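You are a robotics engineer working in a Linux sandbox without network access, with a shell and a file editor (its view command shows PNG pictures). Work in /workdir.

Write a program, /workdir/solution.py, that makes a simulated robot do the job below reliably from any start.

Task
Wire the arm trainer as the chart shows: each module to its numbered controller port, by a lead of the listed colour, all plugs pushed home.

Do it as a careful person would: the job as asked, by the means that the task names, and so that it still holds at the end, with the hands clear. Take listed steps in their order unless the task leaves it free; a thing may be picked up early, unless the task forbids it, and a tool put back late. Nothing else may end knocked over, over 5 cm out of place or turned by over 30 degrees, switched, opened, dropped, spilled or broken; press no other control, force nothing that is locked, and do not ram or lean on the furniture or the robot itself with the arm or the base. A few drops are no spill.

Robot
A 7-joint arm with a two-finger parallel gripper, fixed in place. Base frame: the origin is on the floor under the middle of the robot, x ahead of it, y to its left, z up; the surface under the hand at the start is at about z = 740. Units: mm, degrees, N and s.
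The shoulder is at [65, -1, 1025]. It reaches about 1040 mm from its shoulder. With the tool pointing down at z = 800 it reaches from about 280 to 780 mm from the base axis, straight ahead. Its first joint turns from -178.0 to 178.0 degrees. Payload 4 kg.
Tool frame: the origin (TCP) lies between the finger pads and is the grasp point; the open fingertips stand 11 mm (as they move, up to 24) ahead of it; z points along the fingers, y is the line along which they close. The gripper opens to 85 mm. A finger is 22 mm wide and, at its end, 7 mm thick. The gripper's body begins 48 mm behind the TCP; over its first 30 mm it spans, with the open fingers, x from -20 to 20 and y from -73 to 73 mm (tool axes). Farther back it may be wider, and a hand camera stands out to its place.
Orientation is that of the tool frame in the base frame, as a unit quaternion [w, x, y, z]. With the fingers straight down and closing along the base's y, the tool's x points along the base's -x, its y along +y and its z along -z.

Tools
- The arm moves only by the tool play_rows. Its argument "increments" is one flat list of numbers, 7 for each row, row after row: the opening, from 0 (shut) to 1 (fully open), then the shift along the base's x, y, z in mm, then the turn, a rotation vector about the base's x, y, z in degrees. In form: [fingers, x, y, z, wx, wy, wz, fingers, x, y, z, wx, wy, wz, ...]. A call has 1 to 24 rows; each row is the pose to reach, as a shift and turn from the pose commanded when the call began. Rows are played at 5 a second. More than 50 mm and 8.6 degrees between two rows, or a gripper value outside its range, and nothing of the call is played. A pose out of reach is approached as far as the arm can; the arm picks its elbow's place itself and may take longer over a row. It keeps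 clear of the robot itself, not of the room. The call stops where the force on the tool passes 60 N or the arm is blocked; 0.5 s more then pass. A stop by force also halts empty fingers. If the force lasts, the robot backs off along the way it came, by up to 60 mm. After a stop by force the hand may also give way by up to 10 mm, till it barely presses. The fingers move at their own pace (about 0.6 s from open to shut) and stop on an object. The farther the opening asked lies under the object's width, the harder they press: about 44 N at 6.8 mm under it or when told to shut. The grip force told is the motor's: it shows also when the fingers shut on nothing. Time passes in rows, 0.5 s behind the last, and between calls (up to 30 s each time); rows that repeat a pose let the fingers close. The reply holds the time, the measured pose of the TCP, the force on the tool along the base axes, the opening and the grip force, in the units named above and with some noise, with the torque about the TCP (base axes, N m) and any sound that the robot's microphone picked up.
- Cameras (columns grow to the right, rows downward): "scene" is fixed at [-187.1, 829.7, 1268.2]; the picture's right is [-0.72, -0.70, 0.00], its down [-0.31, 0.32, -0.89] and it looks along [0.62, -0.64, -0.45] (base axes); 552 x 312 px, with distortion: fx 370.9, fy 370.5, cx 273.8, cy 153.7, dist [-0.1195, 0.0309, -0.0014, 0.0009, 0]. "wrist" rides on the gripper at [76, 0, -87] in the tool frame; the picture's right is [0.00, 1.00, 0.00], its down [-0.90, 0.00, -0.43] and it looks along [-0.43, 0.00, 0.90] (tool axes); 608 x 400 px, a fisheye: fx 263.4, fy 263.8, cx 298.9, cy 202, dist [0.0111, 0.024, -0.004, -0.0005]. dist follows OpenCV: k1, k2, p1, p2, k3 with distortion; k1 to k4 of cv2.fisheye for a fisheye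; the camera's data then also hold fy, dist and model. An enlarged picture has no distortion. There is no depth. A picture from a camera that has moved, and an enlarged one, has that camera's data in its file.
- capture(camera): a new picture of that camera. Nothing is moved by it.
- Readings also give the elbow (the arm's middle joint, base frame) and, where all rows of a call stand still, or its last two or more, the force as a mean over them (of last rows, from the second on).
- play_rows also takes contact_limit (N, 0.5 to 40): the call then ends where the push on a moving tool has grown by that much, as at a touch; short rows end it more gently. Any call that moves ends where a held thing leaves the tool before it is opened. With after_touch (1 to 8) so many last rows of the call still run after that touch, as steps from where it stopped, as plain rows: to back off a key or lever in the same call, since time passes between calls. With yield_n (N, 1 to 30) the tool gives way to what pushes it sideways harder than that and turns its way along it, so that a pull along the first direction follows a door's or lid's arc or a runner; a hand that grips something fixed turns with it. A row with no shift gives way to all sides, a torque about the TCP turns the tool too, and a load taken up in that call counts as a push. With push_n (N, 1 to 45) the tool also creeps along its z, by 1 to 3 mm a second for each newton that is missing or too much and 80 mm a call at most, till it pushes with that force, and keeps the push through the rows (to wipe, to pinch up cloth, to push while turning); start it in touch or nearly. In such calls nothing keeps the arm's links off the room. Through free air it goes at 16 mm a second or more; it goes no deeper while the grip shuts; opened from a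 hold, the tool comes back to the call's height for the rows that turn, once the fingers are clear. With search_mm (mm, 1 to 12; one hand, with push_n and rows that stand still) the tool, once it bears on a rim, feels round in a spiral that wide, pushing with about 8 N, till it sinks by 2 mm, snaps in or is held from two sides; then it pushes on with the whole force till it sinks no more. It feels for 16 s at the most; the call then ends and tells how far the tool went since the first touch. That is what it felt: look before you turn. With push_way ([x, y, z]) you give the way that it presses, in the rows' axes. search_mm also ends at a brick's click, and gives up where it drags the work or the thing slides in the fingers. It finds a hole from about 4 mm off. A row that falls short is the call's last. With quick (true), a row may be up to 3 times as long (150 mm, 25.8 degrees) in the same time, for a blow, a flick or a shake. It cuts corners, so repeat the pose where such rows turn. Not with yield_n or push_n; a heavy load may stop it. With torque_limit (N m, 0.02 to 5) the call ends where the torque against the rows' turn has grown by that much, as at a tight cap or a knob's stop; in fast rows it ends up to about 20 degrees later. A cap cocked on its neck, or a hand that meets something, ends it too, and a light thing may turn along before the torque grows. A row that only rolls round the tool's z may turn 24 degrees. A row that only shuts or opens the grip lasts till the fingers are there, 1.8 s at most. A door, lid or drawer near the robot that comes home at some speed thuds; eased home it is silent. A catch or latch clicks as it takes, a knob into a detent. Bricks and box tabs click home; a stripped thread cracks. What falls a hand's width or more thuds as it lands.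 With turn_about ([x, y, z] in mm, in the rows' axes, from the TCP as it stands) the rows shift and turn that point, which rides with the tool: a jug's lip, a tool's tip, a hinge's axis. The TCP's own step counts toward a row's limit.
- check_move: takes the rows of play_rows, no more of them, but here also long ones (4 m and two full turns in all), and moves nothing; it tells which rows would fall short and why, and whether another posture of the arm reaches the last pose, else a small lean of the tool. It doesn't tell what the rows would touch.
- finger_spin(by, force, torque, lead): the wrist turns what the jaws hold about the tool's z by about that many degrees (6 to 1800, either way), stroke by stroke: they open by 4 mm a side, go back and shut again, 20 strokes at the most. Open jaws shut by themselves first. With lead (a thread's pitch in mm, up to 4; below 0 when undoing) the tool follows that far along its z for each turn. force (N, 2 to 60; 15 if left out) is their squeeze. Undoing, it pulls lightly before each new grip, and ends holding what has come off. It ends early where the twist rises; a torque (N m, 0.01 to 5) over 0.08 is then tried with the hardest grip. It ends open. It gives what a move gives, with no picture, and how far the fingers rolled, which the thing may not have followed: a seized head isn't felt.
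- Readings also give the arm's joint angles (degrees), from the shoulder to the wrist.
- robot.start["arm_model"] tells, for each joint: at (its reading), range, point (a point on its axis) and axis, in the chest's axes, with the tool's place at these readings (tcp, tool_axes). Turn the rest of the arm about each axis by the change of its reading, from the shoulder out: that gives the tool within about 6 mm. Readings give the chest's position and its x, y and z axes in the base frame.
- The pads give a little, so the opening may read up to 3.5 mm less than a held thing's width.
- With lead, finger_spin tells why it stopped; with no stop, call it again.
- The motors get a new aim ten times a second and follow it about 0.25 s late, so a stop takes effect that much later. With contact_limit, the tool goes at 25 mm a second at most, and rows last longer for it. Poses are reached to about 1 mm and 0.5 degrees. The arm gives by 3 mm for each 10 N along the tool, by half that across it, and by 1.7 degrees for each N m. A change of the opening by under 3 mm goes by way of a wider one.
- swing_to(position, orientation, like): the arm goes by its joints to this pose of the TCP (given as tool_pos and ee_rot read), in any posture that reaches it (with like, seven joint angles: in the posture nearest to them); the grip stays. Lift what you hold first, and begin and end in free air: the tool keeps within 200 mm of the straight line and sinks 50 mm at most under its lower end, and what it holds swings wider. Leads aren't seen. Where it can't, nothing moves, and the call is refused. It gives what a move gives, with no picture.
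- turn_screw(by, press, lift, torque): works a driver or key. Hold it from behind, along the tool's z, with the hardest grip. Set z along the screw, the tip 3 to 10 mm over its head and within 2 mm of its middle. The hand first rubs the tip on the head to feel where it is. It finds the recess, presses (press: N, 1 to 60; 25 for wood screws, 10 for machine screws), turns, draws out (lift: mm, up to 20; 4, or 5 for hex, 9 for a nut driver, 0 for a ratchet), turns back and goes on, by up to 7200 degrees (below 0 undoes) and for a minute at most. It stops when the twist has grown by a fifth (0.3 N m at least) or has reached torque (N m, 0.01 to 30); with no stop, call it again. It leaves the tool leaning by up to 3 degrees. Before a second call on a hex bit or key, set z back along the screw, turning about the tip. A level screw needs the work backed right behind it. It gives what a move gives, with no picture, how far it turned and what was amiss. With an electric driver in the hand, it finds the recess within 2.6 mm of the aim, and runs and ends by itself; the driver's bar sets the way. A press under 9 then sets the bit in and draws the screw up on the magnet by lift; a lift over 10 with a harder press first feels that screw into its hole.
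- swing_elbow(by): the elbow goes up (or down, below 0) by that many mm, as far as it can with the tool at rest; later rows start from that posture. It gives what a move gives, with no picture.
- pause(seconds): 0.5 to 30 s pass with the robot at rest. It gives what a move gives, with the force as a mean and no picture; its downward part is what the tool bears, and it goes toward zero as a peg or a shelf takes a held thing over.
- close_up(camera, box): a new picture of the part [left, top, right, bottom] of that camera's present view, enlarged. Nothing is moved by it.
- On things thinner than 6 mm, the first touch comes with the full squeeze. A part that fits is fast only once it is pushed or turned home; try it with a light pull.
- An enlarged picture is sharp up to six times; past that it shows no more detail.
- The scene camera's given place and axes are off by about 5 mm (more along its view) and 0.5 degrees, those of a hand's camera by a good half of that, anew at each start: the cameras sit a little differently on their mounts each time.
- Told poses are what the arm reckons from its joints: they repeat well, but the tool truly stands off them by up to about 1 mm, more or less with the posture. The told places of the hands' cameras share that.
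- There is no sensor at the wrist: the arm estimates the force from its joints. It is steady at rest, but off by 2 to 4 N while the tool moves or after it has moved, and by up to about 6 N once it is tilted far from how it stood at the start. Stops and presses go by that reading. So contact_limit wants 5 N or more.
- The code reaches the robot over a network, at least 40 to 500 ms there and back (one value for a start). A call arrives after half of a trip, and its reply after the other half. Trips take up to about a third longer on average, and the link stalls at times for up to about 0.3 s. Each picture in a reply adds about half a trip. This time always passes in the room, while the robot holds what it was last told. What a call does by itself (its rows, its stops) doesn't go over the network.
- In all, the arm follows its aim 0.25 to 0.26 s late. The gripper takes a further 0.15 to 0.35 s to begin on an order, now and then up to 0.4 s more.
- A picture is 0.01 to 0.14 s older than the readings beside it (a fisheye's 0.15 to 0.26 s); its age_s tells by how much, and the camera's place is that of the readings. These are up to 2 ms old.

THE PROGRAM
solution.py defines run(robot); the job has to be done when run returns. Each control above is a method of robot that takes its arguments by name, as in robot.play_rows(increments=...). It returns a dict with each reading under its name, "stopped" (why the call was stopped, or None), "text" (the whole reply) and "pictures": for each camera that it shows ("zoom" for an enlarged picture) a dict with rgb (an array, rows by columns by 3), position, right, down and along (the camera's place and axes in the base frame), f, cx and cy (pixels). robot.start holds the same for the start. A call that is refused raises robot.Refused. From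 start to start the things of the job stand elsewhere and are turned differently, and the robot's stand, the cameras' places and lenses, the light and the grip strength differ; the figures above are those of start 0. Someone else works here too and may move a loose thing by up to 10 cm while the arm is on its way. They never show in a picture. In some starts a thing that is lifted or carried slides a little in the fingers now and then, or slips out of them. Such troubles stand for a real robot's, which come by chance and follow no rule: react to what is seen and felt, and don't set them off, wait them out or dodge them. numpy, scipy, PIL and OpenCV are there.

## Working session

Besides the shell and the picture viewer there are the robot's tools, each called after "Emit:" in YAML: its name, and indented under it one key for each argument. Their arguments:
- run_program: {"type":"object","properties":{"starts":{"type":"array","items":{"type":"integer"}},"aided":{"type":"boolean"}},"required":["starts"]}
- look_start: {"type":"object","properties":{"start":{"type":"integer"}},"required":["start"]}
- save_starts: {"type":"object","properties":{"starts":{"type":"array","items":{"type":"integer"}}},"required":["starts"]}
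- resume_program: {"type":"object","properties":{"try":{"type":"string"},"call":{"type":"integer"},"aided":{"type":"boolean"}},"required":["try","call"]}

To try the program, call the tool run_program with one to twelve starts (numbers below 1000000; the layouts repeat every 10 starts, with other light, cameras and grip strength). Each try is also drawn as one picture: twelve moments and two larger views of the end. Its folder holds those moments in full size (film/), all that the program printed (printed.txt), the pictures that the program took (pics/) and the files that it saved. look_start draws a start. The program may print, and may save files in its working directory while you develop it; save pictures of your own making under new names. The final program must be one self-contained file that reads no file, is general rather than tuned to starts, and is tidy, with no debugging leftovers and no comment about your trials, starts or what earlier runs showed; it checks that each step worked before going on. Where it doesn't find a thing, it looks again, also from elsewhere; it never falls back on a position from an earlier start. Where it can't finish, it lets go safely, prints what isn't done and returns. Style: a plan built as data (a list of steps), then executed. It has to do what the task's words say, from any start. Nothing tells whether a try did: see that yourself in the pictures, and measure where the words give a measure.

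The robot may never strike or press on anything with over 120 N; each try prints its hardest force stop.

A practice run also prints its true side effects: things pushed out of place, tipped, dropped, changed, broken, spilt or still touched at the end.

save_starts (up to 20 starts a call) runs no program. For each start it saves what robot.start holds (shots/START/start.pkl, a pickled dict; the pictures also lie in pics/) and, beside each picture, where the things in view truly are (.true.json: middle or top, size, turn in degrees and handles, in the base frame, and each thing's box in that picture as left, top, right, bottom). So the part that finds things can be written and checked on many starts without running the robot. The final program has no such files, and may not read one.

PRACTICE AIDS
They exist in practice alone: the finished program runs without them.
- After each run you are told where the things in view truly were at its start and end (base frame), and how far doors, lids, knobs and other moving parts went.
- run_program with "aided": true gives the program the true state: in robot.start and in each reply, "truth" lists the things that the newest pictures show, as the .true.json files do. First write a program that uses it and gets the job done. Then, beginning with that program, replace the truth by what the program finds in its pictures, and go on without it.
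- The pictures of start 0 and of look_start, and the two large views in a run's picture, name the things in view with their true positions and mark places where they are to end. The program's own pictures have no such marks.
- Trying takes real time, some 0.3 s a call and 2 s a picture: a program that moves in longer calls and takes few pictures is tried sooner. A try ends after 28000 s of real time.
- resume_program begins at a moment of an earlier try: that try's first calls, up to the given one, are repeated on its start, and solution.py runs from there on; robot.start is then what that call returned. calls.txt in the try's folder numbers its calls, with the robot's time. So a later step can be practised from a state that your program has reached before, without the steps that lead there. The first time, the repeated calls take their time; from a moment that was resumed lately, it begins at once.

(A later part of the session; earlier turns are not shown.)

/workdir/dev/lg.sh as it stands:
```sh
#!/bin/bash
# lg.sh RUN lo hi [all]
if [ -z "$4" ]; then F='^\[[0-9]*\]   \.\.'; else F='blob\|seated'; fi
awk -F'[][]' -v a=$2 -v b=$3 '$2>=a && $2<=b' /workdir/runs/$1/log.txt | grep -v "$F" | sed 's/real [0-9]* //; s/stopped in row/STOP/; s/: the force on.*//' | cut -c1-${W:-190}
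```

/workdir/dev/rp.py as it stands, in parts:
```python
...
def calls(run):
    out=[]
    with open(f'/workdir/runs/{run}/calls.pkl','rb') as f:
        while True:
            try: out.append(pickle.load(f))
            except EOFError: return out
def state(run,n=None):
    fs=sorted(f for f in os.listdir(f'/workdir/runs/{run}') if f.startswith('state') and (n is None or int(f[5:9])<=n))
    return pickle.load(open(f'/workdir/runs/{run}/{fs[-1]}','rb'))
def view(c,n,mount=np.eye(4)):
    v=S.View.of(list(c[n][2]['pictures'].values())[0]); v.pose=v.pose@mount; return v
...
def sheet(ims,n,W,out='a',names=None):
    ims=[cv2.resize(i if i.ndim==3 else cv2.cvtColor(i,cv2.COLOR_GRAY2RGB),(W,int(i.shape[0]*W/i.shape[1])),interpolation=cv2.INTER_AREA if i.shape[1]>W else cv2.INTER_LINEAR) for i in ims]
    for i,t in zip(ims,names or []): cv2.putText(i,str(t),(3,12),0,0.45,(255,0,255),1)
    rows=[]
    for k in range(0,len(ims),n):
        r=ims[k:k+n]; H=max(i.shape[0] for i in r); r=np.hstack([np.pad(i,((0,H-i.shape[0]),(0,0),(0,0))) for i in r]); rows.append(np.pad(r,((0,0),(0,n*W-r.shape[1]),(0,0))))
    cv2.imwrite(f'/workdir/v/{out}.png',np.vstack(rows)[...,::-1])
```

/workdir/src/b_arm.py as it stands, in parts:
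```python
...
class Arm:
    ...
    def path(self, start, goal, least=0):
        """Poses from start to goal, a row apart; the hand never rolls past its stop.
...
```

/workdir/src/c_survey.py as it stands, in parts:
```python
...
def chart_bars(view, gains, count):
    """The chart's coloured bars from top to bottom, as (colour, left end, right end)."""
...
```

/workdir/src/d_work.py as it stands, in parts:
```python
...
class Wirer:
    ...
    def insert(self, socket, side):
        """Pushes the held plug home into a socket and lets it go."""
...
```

View /workdir/v/a.png

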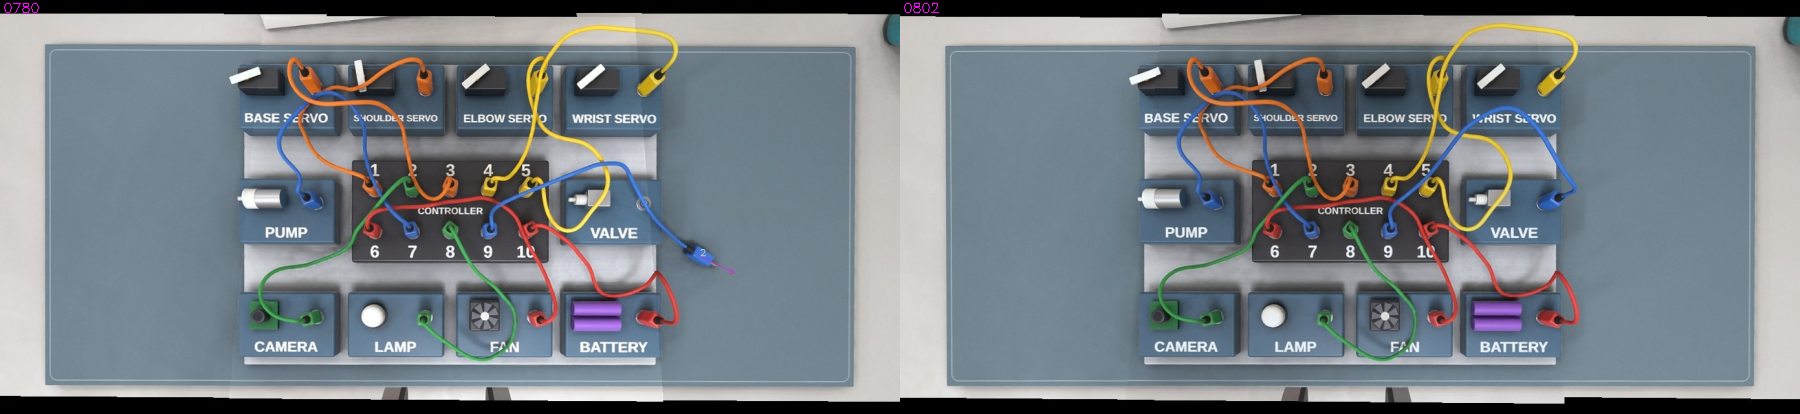

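```bash
cd /workdir && cat > dev/t.py <<'E'
import re,glob,numpy as np
for f in sorted(glob.glob('/workdir/runs/013_start3[1356]/log.txt')):
    cur=None
    for l in open(f):
        m=re.match(r'\[(\d+)\] (.*)',l)
        if not m or m[2].startswith('  ..'): continue
        s=m[2]
        if s.startswith('insert'):
            k=re.match(r'insert (\d+) .* side (\S+)',s); cur=f'{f[-10:-8]} {m[1]:>4} I{k[1]:>2}/{float(k[2]):4.0f} '; first=True
        elif cur and s.startswith('held') and first:
            k=re.match(r'held tip \[(.*?), (.*?), (.*?)\] angle (\S+) (\S+)',s); cur+=f'tip({float(k[1]):.1f},{float(k[2]):.1f},{float(k[3]):.1f}) a{float(k[4]):.0f} ag{k[5]} '
        elif cur and s.startswith('ring') and first:
            k=re.match(r'ring \[(.*?), (.*?), (.*?)\] ray \[(.*?), (.*?), (.*?)\]',s); cur+=f'ring({float(k[1]):.1f},{float(k[2]):.1f}) '
        elif cur and s.startswith('depth'): first=False; cur+=f'd{float(s.split()[1]):.1f} '
        elif cur and s.startswith('home'):
            k=re.match(r'home \[(.*?), (.*?), (.*?)\] from hole \[(.*?), (.*?), (.*?)\]',s); print(cur+f'home({float(k[1]):.1f},{float(k[2]):.1f})'); cur=None
        elif cur and s.startswith('TROUBLE'): print(cur+s[:30]); cur=None
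E
python dev/t.py
```

```text
31   37 I12/ 175 tip(11.7,0.6,48.0) a35 ag0.96 ring(0.6,-1.2) d8.6 home(-0.4,-0.3)
31   74 I 4/ 145 tip(14.5,-0.2,47.3) a42 ag1.05 ring(0.1,-1.1) d8.7 home(-1.4,-0.3)
31  102 I15/ 175 tip(12.1,0.5,48.9) a37 ag1.07 TROUBLE the plug has slid too 
31  158 I 9/ 155 tip(11.6,1.0,49.3) a38 ag1.02 ring(0.3,-1.7) d9.2 home(-1.6,-0.4)
31  180 I15/ -76 tip(13.9,0.2,48.2) a40 ag1.08 ring(0.3,-0.5) d8.5 home(-0.1,0.6)
31  207 I 1/ -25 tip(14.9,0.4,47.4) a40 ag1.03 ring(-0.7,-0.9) d8.4 home(0.2,0.5)
31  246 I13/ -16 tip(20.4,-0.4,48.5) a46 ag1.07 d8.5 home(0.2,0.6)
31  273 I14/ 175 tip(18.5,-0.4,46.5) a45 ag0.94 TROUBLE the plug has slid too 
31  302 I 0/ -15 tip(15.0,-0.3,49.5) a43 ag0.98 d6.0 home(-0.9,0.7)
31  326 I14/ -75 tip(16.6,0.2,46.6) a45 ag1.09 ring(0.9,1.7) d8.5 home(-0.7,-0.0)
31  354 I18/ -65 tip(14.8,0.1,46.9) a43 ag0.99 ring(0.7,1.6) d9.0 home(-0.2,-0.1)
31  394 I 2/ -76 tip(10.9,0.3,48.5) a35 ag1.02 ring(0.8,1.0) d1.7 d8.4 home(-2.2,0.1)
31  447 I 7/ 164 tip(13.8,0.4,46.4) a40 ag0.98 ring(0.3,-1.3) d8.3 home(-1.1,-0.6)
31  503 I17/ -55 tip(20.5,1.0,49.2) a46 ag1.03 ring(-0.5,-1.6) d8.6 home(-0.3,0.3)
31  530 I 8/-155 tip(14.5,-0.2,45.7) a39 ag0.90 d0.4 d1.9 d2.9 d8.8 home(-0.9,-2.2)
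31  567 I16/ -36 tip(14.8,-0.1,45.6) a41 ag1.01 ring(-0.8,-1.1) d8.3 home(-0.6,0.2)
31  616 I10/  14 tip(12.6,-0.8,47.1) a35 ag1.02 ring(-1.9,1.3) d8.4 home(1.1,0.3)
31  639 I 3/  15 tip(11.4,-0.7,48.5) a34 ag0.94 ring(-0.9,-0.1) d7.9 home(0.0,0.9)
31  686 I11/   4 tip(11.6,-0.2,47.9) a35 ag0.95 ring(0.5,-1.1) d8.3 home(0.7,0.9)
31  713 I 5/ -25 tip(13.5,0.4,55.8) a35 ag0.92 ring(0.0,0.9) d5.6 home(0.4,0.7)
31  762 I 6/ -85 tip(11.4,0.8,47.0) a35 ag1.03 ring(0.1,0.4) d2.2 d8.1 home(-1.9,-0.2)
31  789 I19/ -35 tip(16.6,0.2,45.4) a42 ag1.07 ring(-0.2,-0.6) d8.5 home(-1.1,0.4)
33   38 I12/ -15 tip(10.8,-0.2,48.3) a38 ag0.96 TROUBLE the plug has slid too 
33   67 I12/ -75 tip(7.2,0.7,50.2) a37 ag1.05 ring(-0.6,-0.7) d1.6 d8.8 home(-1.2,0.3)
33   95 I 4/ 145 tip(17.1,0.5,45.6) a45 ag1.02 ring(-0.7,-0.6) d9.0 home(-0.5,-0.3)
33  122 I 0/   5 tip(11.9,-0.4,47.7) a35 ag1.02 ring(-0.0,-1.4) d9.3 home(0.5,0.2)
33  145 I14/ -75 tip(17.1,0.2,45.8) a45 ag1.11 ring(-0.4,-0.6) d8.8 home(1.0,-0.1)
33  172 I 1/   5 tip(11.4,0.2,47.9) a35 ag1.02 ring(0.1,-1.1) d8.8 home(0.4,-0.2)
33  211 I13/ -75 tip(11.7,0.7,49.5) a35 ag1.09 ring(-0.1,-0.4) d1.9 d8.2 home(-1.1,-0.0)
33  243 I18/ -45 tip(11.1,-0.3,46.8) a35 ag0.70 ring(-0.3,-0.3) d8.5 home(0.7,0.5)
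33  279 I 2/ -71 tip(14.3,0.4,48.0) a43 ag0.96 ring(-0.6,0.0) d1.8 d3.0 d1.8 d4.7 d1.7 TROUBLE the plug has slid too 
33  363 I18/ -51 tip(12.0,0.3,46.3) a39 ag1.06 ring(-0.4,0.0) d8.9 home(0.3,-0.0)
33  386 I 2/ -71 tip(12.9,0.6,47.6) a36 ag0.97 ring(-0.6,-0.5) d9.2 home(0.7,0.2)
33  434 I10/ -11 tip(14.8,-0.7,47.7) a40 ag0.96 ring(-0.1,0.0) d8.6 home(0.1,0.4)
33  457 I 3/   9 tip(11.9,-0.6,45.9) a39 ag0.94 ring(-0.1,-0.6) d8.7 home(-0.1,-0.3)
33  508 I11/  -1 tip(11.6,0.6,48.4) a35 ag1.00 d1.5 d8.4 home(-1.2,-0.5)
33  551 I 5/ -21 tip(12.2,0.1,48.2) a36 ag0.97 ring(-0.2,-0.6) d8.1 home(0.6,0.3)
33  578 I15/ -81 tip(9.8,-0.4,48.9) a35 ag0.99 d2.6 d8.6 d2.4 d0.7 d1.5 d1.5 d8.8 home(-1.7,0.1)
33  644 I 9/ -71 tip(9.3,0.4,49.4) a35 ag1.00 ring(-0.2,0.1) d0.6 d8.4 home(-0.8,0.0)
33  699 I16/ -31 tip(13.1,-0.5,45.9) a40 ag1.01 ring(-0.9,-1.6) d9.0 home(0.8,0.6)
33  721 I 8/-171 tip(16.3,1.0,44.5) a45 ag1.07 d1.6 d0.9 d1.3 d8.8 home(0.4,-2.1)
33  784 I17/ -81 tip(10.9,0.5,46.5) a34 ag1.10 ring(0.7,0.6) d-0.5 d7.8 home(-0.9,0.1)
33  996 I 6/ -81 tip(10.5,0.3,46.5) a34 ag0.82 ring(0.1,-0.1) d1.1 d8.9 home(-2.2,0.0)
33 1028 I 6/ -91 tip(9.5,-0.0,48.9) a33 ag0.76 ring(-0.2,-0.5) d8.7 home(-0.1,0.2)
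33 1081 I19/ -41 tip(13.9,-0.1,46.2) a40 ag0.99 ring(-0.7,0.4) d8.3 home(1.2,0.1)
35   37 I12/ 175 tip(12.0,0.6,47.4) a36 ag0.93 ring(1.6,-0.7) d8.4 home(0.2,-0.2)
35   79 I12/ 175 tip(12.2,-0.0,47.7) a36 ag0.98 ring(1.0,-0.5) d8.3 home(0.2,0.3)
35  116 I 4/ 125 tip(11.6,0.5,47.2) a35 ag0.99 ring(0.1,-1.0) d8.2 home(1.3,-0.1)
35  142 I 0/   5 tip(16.7,0.7,45.5) a46 ag1.10 ring(-1.2,-0.1) d8.4 home(0.3,0.3)
35  165 I14/ -75 tip(18.4,0.9,45.5) a46 ag1.06 ring(-0.0,1.7) d8.2 home(0.1,0.2)
35  191 I 1/   5 tip(13.0,0.5,49.8) a40 ag1.07 ring(-0.6,0.0) d8.6 home(-1.0,-0.1)
35  247 I13/ -15 tip(17.8,1.0,46.6) a44 ag1.04 d7.9 home(0.0,-0.6)
35  274 I18/ -55 tip(12.2,1.1,47.3) a36 ag0.98 TROUBLE the plug has slid too 
35  305 I18/ -65 tip(6.8,0.9,51.8) a36 ag1.08 TROUBLE the plug has slid too 
35  336 I18/ -65 tip(6.7,1.2,51.1) a36 ag1.08 TROUBLE the plug has slid too 
35  379 I18/ -65 tip(12.2,0.8,48.5) a36 ag1.03 ring(-0.4,1.2) d1.8 d8.4 home(-1.5,0.1)
35  407 I 2/ -75 tip(21.3,0.7,49.8) a49 ag1.05 ring(-0.3,1.2) d6.4 home(-0.6,0.5)
35  455 I10/ -15 tip(10.8,-0.2,48.1) a35 ag0.94 ring(-0.8,0.7) d5.4 home(0.2,0.6)
35  477 I 3/  15 tip(18.7,-0.2,44.9) a46 ag1.03 ring(-1.0,-0.0) d8.4 home(0.2,0.3)
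35  525 I11/   5 tip(11.9,0.5,46.8) a35 ag0.96 ring(-0.8,-0.3) d2.3 d1.9 d0.6 d0.4 d8.6 home(0.6,2.4)
35  568 I 5/   5 tip(12.6,0.1,49.0) a35 ag0.86 ring(-0.3,-0.1) d8.7 d8.4 d8.4 d8.1 d8.5 d8.6 d8.5 d6.9 TROUBLE the plug doesn't go in
35  664 I 5/ -25 tip(17.4,0.8,45.7) a45 ag1.06 ring(-0.8,0.2) d8.5 home(-0.0,0.2)
35  691 I15/ 175 tip(12.9,0.4,46.6) a39 ag1.07 ring(0.8,-0.3) d8.3 home(-0.2,0.3)
35  718 I 9/-145 tip(11.8,0.8,49.6) a43 ag0.88 ring(0.8,0.4) d8.4 home(-0.9,-0.4)
35  767 I 8/ -85 tip(11.4,1.0,47.4) a35 ag1.08 ring(-0.1,1.2) d3.0 d7.9 home(-1.9,0.1)
35  799 I 8/ -85 tip(12.0,0.8,47.5) a36 ag1.04 ring(0.2,1.0) d6.8 home(0.6,-0.1)
35  826 I 8/ -85 tip(12.3,1.0,47.6) a36 ag1.08 ring(-0.5,0.5) d2.3 d9.0 home(-2.0,-0.1)
35  859 I 8/ -85 tip(14.5,0.7,48.0) a41 ag1.08 ring(-0.0,1.0) d6.7 home(-0.5,0.0)
35  887 I 8/ -85 tip(15.5,1.1,47.5) a40 ag1.06 d8.4 home(-0.2,-0.7)
35  924 I16/ -35 tip(15.3,0.4,46.2) a43 ag1.09 ring(-0.4,0.5) d8.5 home(-0.3,-0.2)
35  974 I17/ -85 tip(11.6,1.0,47.6) a39 ag1.08 ring(-0.3,1.3) d5.2 home(-0.6,-0.1)
35 1184 I19/ 175 tip(-0.3,0.7,44.6) a9 ag0.88 d-4.4 TROUBLE the plug has slid too 
36   38 I12/ -16 tip(12.7,0.9,47.3) a36 ag0.98 ring(-0.2,-0.0) d8.3 home(0.4,0.2)
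36   60 I 4/ 134 tip(16.9,0.4,45.8) a44 ag1.04 ring(0.2,1.2) d9.2 home(0.4,-0.4)
36   87 I 0/   4 tip(12.6,1.4,47.6) a35 ag1.04 ring(0.2,-0.8) d8.4 home(0.9,-0.2)
36  110 I14/ -76 tip(16.9,0.3,44.8) a46 ag1.01 ring(-0.9,-0.0) d3.3 d9.0 home(-1.4,0.1)
36  142 I 1/  -6 tip(14.5,1.1,48.3) a41 ag1.10 ring(-0.0,-0.0) d8.2 home(1.1,-0.1)
36  181 I13/ -26 tip(11.6,0.9,46.7) a35 ag1.01 TROUBLE the plug has slid too 
36  203 I13/ -36 tip(16.0,0.8,50.5) a39 ag1.03 ring(-0.4,-0.5) d8.2 home(0.6,0.7)
36  230 I18/ -76 tip(17.2,1.0,46.0) a45 ag0.97 TROUBLE the plug has slid too 
36  259 I18/ -66 tip(12.4,1.4,47.3) a35 ag0.99 d1.9 d1.6 d0.8 d0.4 d6.5 home(0.5,1.8)
36  302 I 2/ -86 tip(18.0,0.2,45.2) a45 ag0.88 ring(-0.1,0.3) d8.5 home(0.1,0.4)
36  350 I10/  -6 tip(10.4,1.0,47.2) a35 ag0.99 ring(-0.6,-0.1) d8.7 home(1.3,0.1)
36  559 I11/  -6 tip(11.1,0.6,47.1) a35 ag1.04 d1.8 d8.4 home(-0.2,-0.1)
36  588 I 5/ -26 tip(15.4,1.0,45.7) a41 ag1.02 ring(-0.6,-0.6) d8.2 home(0.6,0.3)
36  615 I15/ -86 tip(14.2,1.0,47.8) a37 ag1.11 ring(-0.9,-0.6) d3.0 d8.2 home(-1.1,-0.0)
36  657 I 9/ -66 tip(16.6,1.9,47.9) a41 ag1.06 ring(-0.8,0.1) d8.2 home(0.6,0.3)
36  705 I 8/ -86 tip(12.5,0.6,48.5) a36 ag1.05 ring(-0.2,0.7) d1.3 d8.0 home(-1.0,-0.1)
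36  748 I16/ -46 tip(20.0,1.4,44.1) a49 ag1.01 ring(-0.9,-0.7) d1.9 d6.7 home(-0.2,0.4)
36  803 I17/ 174 tip(12.9,0.3,47.4) a38 ag1.14 ring(-0.6,0.9) d8.6 home(0.5,-0.2)
36 1016 I19/ 178 tip(14.9,0.6,47.6) a38 ag1.00 ring(-2.0,1.1) d9.4 home(0.1,-0.3)
36 1038 I 6/ -92 tip(16.7,0.4,46.3) a43 ag1.01 ring(-0.9,-0.5) d2.9 d5.0 home(-1.1,-0.1)
```

```bash
cd /workdir && dev/lg.sh 013_start35 566 590 all | cut -c1-170; dev/lg.sh 013_start37 10 40 | cut -c1-150 | head -20; cat > dev/t.py <<'E'
import sys; sys.path.insert(0,'/workdir/dev')
from rp import *
c=calls('013_start37'); ims=[];names=[]
for n in range(12,32):
    if c[n][0]=='close_up' and c[n-1][0]!='close_up' or (c[n][0]=='close_up' and n in (18,24,30)): print(n,c[n][1])
for n in (17,18): ims.append(view(c,n).rgb); names.append(n)
c=calls('013_start35')
ns=[n for n in range(566,600) if c[n][0]=='close_up'][:2]
for n in ns: ims.append(view(c,n).rgb); names.append(n)
sheet(ims,4,450,names=names)
E
python dev/t.py
```

```text
[566]   .. play_rows 3 t 1194.20 p [330.1, 468.6, 833.7] F [-1.1, -1.9, 1.6] o 11.90 q [17, 64, -32, 78, -27, 64, 123]
[566]   .. side 5 4.72 astray 41.79 snags 0.00 cost 1.94
[567]   .. play_rows 24 t 1199.70 p [557.6, 204.8, 944.3] F [-2.2, -0.8, 2.4] o 11.90 q [13, 54, 14, 52, -36, 103, -34]
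[568]   .. play_rows 2 t 1200.70 p [566.8, 193.9, 930.3] F [-0.7, -0.2, 1.5] o 11.90 q [13, 55, 16, 52, -36, 102, -40]
[568] insert 5 [0.0, 21.0, 0.0] side 4.72
[569]   .. play_rows 5 t 1202.40 p [566.3, 193.7, 841.0] F [-2.1, -1.3, 0.4] o 11.90 q [14, 60, 17, 58, -37, 92, -34]
[570] fit near [0.75, -0.06, -0.03] [-0.2, -0.03, 0.56] 0.86 far [1.35, -0.05, -1.12] [-0.01, -2.75, -0.18] 0.93
[570] held tip [12.62, 0.15, 48.95] angle 34.67 0.86
[570] ring [-0.34, -0.05, 0.0] ray [-0.23, -0.15, 0.1]
[571]   .. play_rows 3 t 1204.30 p [567.1, 193.9, 830.2] F [-0.7, -1.0, 0.8] o 11.90 q [14, 62, 17, 56, -37, 92, -35]
[572]   .. play_rows 10 t 1207.30 p [567.3, 193.7, 818.6] F [-0.4, -0.8, 0.7] o 11.90 q [14, 62, 17, 57, -37, 91, -34] STOP 10
[572] depth 8.74 offset (0, 0) off [0.44, 0.18, -8.74]
[573]   .. play_rows 5 t 1209.00 p [567.4, 193.6, 815.3] F [-3.9, -3.3, 13.6] o 11.90 q [14, 63, 16, 56, -37, 92, -34]
[573] push False 11.93 [-3.9, -3.3, 13.6]
[574]   .. play_rows 5 t 1210.70 p [567.5, 193.6, 814.8] F [-5.3, -3.3, 17.5] o 11.90 q [14, 63, 16, 56, -37, 92, -34]
[574] push False 12.39 [-5.3, -3.3, 17.5]
[575]   .. play_rows 5 t 1212.30 p [567.5, 193.7, 814.9] F [-4.8, -3.3, 22.3] o 11.90 q [14, 63, 16, 56, -37, 92, -34]
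[575] push False 12.26 [-4.8, -3.3, 22.3]
[576]   .. play_rows 3 t 1213.60 p [567.2, 194.0, 815.2] F [-0.9, -1.5, 2.0] o 11.90 q [14, 63, 16, 57, -37, 91, -34]
[577]   .. play_rows 7 t 1215.70 p [567.3, 193.5, 834.0] F [-2.2, -0.5, 0.8] o 11.90 q [14, 61, 16, 56, -37, 93, -35]
[578]   .. play_rows 2 t 1216.70 p [567.0, 194.6, 840.9] F [-1.0, -0.9, 0.4] o 11.90 q [14, 61, 16, 56, -37, 93, -35]
[579] fit near [0.32, -0.09, 0.13] [-0.14, -0.3, 0.27] 0.85 far [-0.39, -0.17, 8.49] [-0.17, -19.48, -0.41] 0.92
[579] held tip [13.02, 0.11, 49.06] angle 34.96 0.85
[579] ring [-0.16, -0.33, 0.0] ray [-0.21, -0.29, -0.04]
[580]   .. play_rows 3 t 1218.70 p [566.2, 194.1, 830.6] F [0.1, -1.1, 1.1] o 11.90 q [14, 61, 16, 57, -37, 92, -35]
[581]   .. play_rows 10 t 1221.80 p [566.9, 193.7, 819.2] F [-1.8, -0.1, 1.7] o 11.90 q [13, 62, 16, 58, -37, 91, -34] STOP 10
[581] depth 8.41 offset (0, 0) off [0.15, 0.46, -8.41]
[582]   .. play_rows 5 t 1223.50 p [567.5, 193.7, 815.3] F [-1.4, 0.0, 14.1] o 11.90 q [13, 63, 16, 57, -37, 91, -34]
[582] push False 12.19 [-1.4, 0.0, 14.1]
[583]   .. play_rows 5 t 1225.10 p [567.5, 193.6, 814.8] F [-2.1, -0.5, 16.9] o 11.90 q [13, 63, 16, 56, -37, 91, -34]
[583] push False 12.64 [-2.1, -0.5, 16.9]
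[584]   .. play_rows 5 t 1226.80 p [567.7, 193.8, 814.5] F [-3.3, -2.3, 22.1] o 11.90 q [13, 63, 16, 56, -37, 92, -35]
[584] push False 12.92 [-3.3, -2.3, 22.1]
[585]   .. play_rows 3 t 1228.00 p [567.2, 193.9, 814.8] F [1.0, 2.0, 1.4] o 11.90 q [13, 62, 16, 57, -37, 91, -34]
[586]   .. play_rows 7 t 1230.10 p [566.9, 192.8, 833.2] F [-1.1, -0.2, -0.3] o 11.90 q [13, 61, 16, 56, -36, 93, -36]
[587]   .. play_rows 2 t 1231.20 p [566.5, 194.1, 842.0] F [-1.0, -2.8, -0.1] o 11.90 q [13, 60, 16, 57, -36, 93, -35]
[588] fit near [-0.19, 0.24, 0.07] [0.05, -0.21, -0.6] 0.89 far [-1.07, 0.35, 8.13] [0.27, -14.23, -0.29] 0.89
[588] held tip [13.06, 0.15, 48.8] angle 35.18 0.89
[588] ring [0.26, 0.01, 0.0] ray [0.17, 0.09, -0.09]
[589]   .. play_rows 3 t 1233.10 p [567.0, 193.7, 830.5] F [-2.3, -1.0, 1.3] o 11.90 q [13, 62, 15, 56, -36, 92, -35]
[590]   .. play_rows 10 t 1235.90 p [567.5, 193.4, 818.8] F [-0.7, -2.4, 1.7] o 11.90 q [13, 62, 15, 57, -36, 91, -34] STOP 10
[590] depth 8.43 offset (0, 0) off [0.44, -0.06, -8.43]
[11] felt -0.00 [613.3, 191.9, 804.8]
[12] calibrate 60 60 20 rms 0.28 mount [-1.21, -1.71, -0.63] [-0.32, -0.06, 0.0] deck [613.46, 191.19, 781.0] -44.36
[16] deck [0.0, 0.0, 0.0] 0.00 marks 1055
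[18] chart the chart's rows aren't made out
[22] deck [0.22, 0.17, 0.0] -0.01 marks 551
[24] chart the chart's rows aren't made out
[28] deck [0.16, 0.26, 0.0] -0.02 marks 588
[30] chart the chart's rows aren't made out
[30] END cpu 19.17 real 98.26
14 {'camera': 'wrist', 'box': [60, 44, 207, 226]}
18 {'camera': 'wrist', 'box': [157, 21, 440, 197]}
20 {'camera': 'wrist', 'box': [88, 33, 275, 228]}
24 {'camera': 'wrist', 'box': [206, 32, 482, 197]}
26 {'camera': 'wrist', 'box': [60, 43, 149, 226]}
30 {'camera': 'wrist', 'box': [117, 32, 393, 197]}Traceback (most recent call last):
  File "/workdir/dev/t.py", line 5, in <module>
    if c[n][0]=='close_up' and c[n-1][0]!='close_up' or (c[n][0]=='close_up' and n in (18,24,30)): print(n,c[n][1])
       ~^^^
IndexError: list index out of range
```

View /workdir/v/a.png

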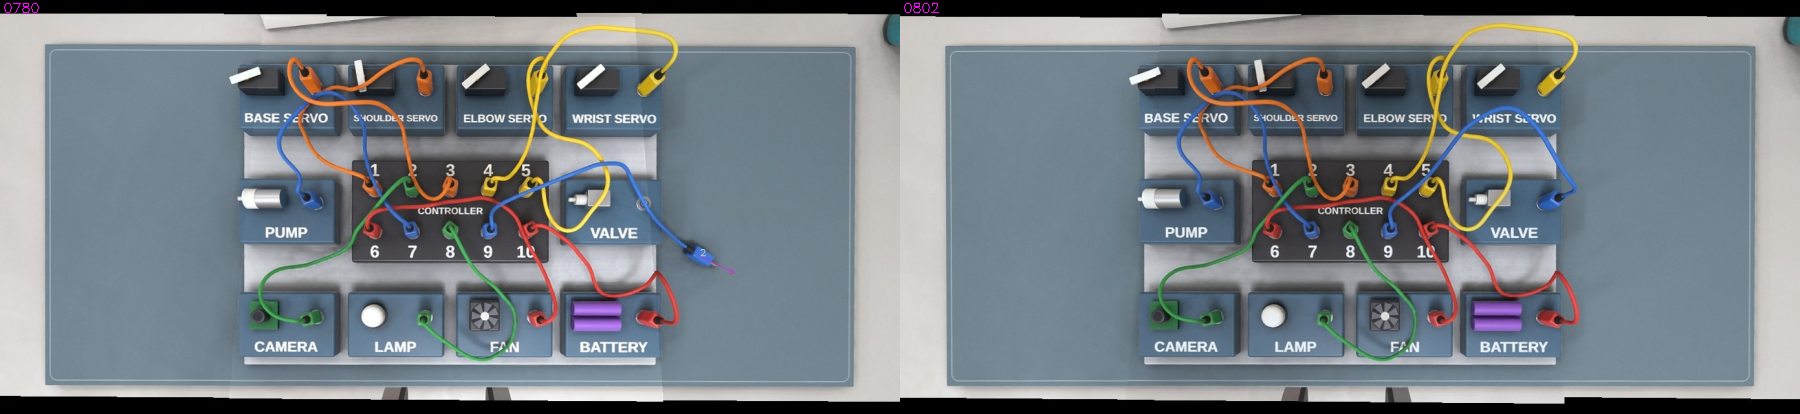

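```bash
cd /workdir && cat > dev/t.py <<'E'
import sys; sys.path.insert(0,'/workdir/dev')
from rp import *
c=calls('013_start37'); ims=[];names=[]
ims.append(view(c,18).rgb); names.append(18)
v=view(c,18); g=state('013_start37')['gains']
bars=S.chart_bars(v,g,10)
for b in bars: print(b)
c=calls('013_start35')
for n in (570,579): ims.append(view(c,n).rgb); names.append(n)
sheet(ims,3,560,names=names)
E
python dev/t.py
```

```text
('orange', array([238.1, 276.2]), array([436.1, 268.7]))
('green', array([242.  , 304.75]), array([432.  , 297.43]))
('orange', array([243.67, 331.67]), array([430.2, 324.1]))
('yellow', array([245.89, 357.56]), array([427.1, 349.7]))
('yellow', array([248.25, 381.62]), array([425.11, 373.89]))
('red', array([251.  , 404.57]), array([422.25, 397.12]))
('blue', array([252.71, 426.14]), array([420.29, 418.86]))
('green', array([257., 447.]), array([335., 449.]))
('blue', array([257.17, 467.17]), array([415.83, 459.83]))
('red', array([258.8, 486.6]), array([414.29, 478.86]))
```

View /workdir/v/a.png

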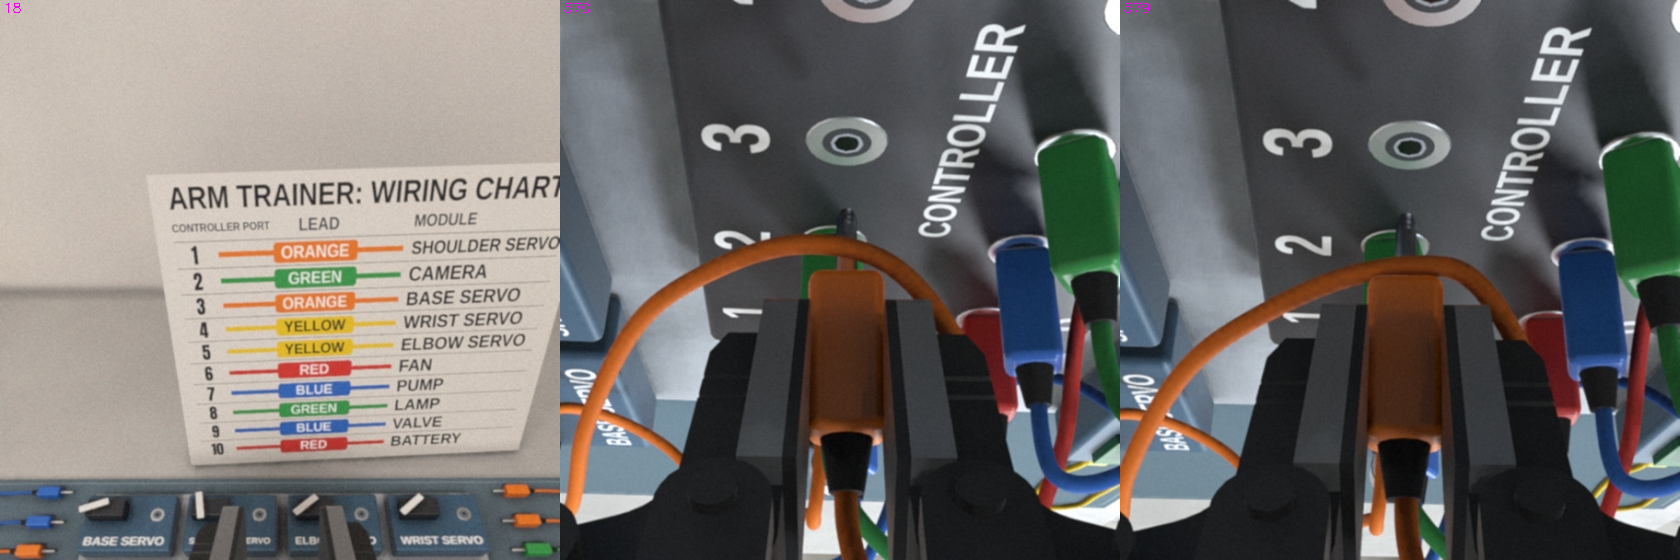

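```bash
cd /workdir && cat dev/first.py dev/oy.py dev/plan_test.py; cp -r src src_v3; grep -n "widened\|clearance\|crowding" src/*.py | cut -c1-170
```

```text
_mp = make_plan
def make_plan(bench, wiring):
    plan = _mp(bench, wiring)
    dbg("PLAN", [s.title[4:6] for s in plan])
    return plan[:4]
_mp = make_plan
def make_plan(bench, wiring):
    return [s for s in _mp(bench, wiring) if s.colour in ("orange", "yellow")]
import sys,time; sys.path.insert(0,'/workdir/dev')
from rp import *
S.dbg=lambda *a: print('   ',*map(S._fmt,a)) if a[0] in ('option','lane','chart') else None
S.dbg2=lambda *a:None; S.dbg_top=lambda b:None
def sock(u,v): return int(norm(S.SOCKETS[:,:2]-[u,v],axis=1).argmin())
W=[('orange',sock(-76,21),sock(-25,123)),('green',sock(-38,21),sock(-135,-107)),('orange',sock(0,21),sock(-135,123)),('yellow',sock(38,21),sock(195,123)),('yellow',sock(76,21),sock(85,123)),('red',sock(-76,-21),sock(85,-107)),('blue',sock(-38,-21),sock(-135,8)),('green',sock(0,-21),sock(-25,-107)),('blue',sock(38,-21),sock(195,8)),('red',sock(76,-21),sock(195,-107))]
if __name__=='__main__':
  for s in (21,24,26,28):
    run=f'012_start{s}'; c=calls(run)
    n=min(int(f[3:7]) for f in os.listdir(f'/workdir/runs/{run}') if f.startswith('top'))
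    b=bench_at(run,n,c)
    k=[i for i in range(n+1,n+5) if c[i][0]=='close_up'][:2]
    bars=S.chart_bars(view(c,k[0]),b.gains,10); S.chart_layout(bars); print([x[0][0] for x in bars])
    t=time.time(); plan=S.make_plan(b,W); print(s,[(p.title[4:6],*S.apply(inv(b.deck),p.ends[0])[:2].round().astype(int).tolist()) for p in plan],round(time.time()-t,1))
    w=S.Wirer(b.arm,b,plan)
    step=plan[0]; lead=sorted(w.loose_ends(step),key=w.grasp_cost); w.map_room(lead)
    ch=w.grasp_costs(lead[0],lead[0].pose).argmin(); w.grip=inv(S.GRASPS.tool[ch]); b.arm.pose=S.shifted(lead[0].pose@S.GRASPS.tool[ch],60*S.UP)
    def mv(*g,least=0):
        for x in g: print('      move',S.apply(inv(b.deck),S.place(x)).round(),S.wrap(S.tilt_and_spin(x)[1]-S.bearing(b.deck[:3,0])).round(),norm(S.tilt_and_spin(x)[0]).round(),b.arm.strain(x).round(),len(b.arm.path(b.arm.pose,x,least))); b.arm.pose=x
    b.arm.move=mv; w.insert=lambda *a:None
    t=time.time(); w.begin(step,S.apply(lead[1].pose,0.6*S.TIP)); print(time.time()-t)
    t=time.time(); print([ (S.apply(inv(b.deck),S.place(x)).round(),S.wrap(S.bearing(x[:3,0])-S.bearing(b.deck[:3,0])).round()) for x in w.find_lane()],time.time()-t)
src/c_survey.py:354:        self.widened = self.solid.copy(margin=10)
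src/d_work.py:61:    def clearance(self, tool, opening=AJAR):
src/d_work.py:65:                (rest[..., 2] - self.bench.widened.at(rest)).min(-1))
src/d_work.py:67:    def crowding(self, tool, opening=AJAR):
src/d_work.py:68:        pads, rest = self.clearance(tool, opening)
src/d_work.py:73:        return self.arm.strain(tool) + self.crowding(tool, opening)
src/d_work.py:80:            pads, rest = self.clearance(self.arm.path(up, over))
src/d_work.py:213:        dbg("pick", plug.colour, apply(inv(self.bench.deck), place(pose)), "head", wrap(bearing(pose[:3, 0]) - bearing(self.bench.deck[:3, 0])), "grasp"
src/d_work.py:288:        cost = ((self.arm.strain(near) + norm(place(near) - place(poses), axis=-1)).max(0) + self.crowding(near[-1])
src/d_work.py:300:        high = self.bench.widened.at(np.linspace(tip_now, tip, 60)).max() + 45
src/d_work.py:355:        self.arm.move(*shifted(poses, np.maximum(rise, 22 - self.clearance(poses)[1])[:, None] * UP))
src/d_work.py:556:                    drop = min(self.clearance(arm.pose))
```

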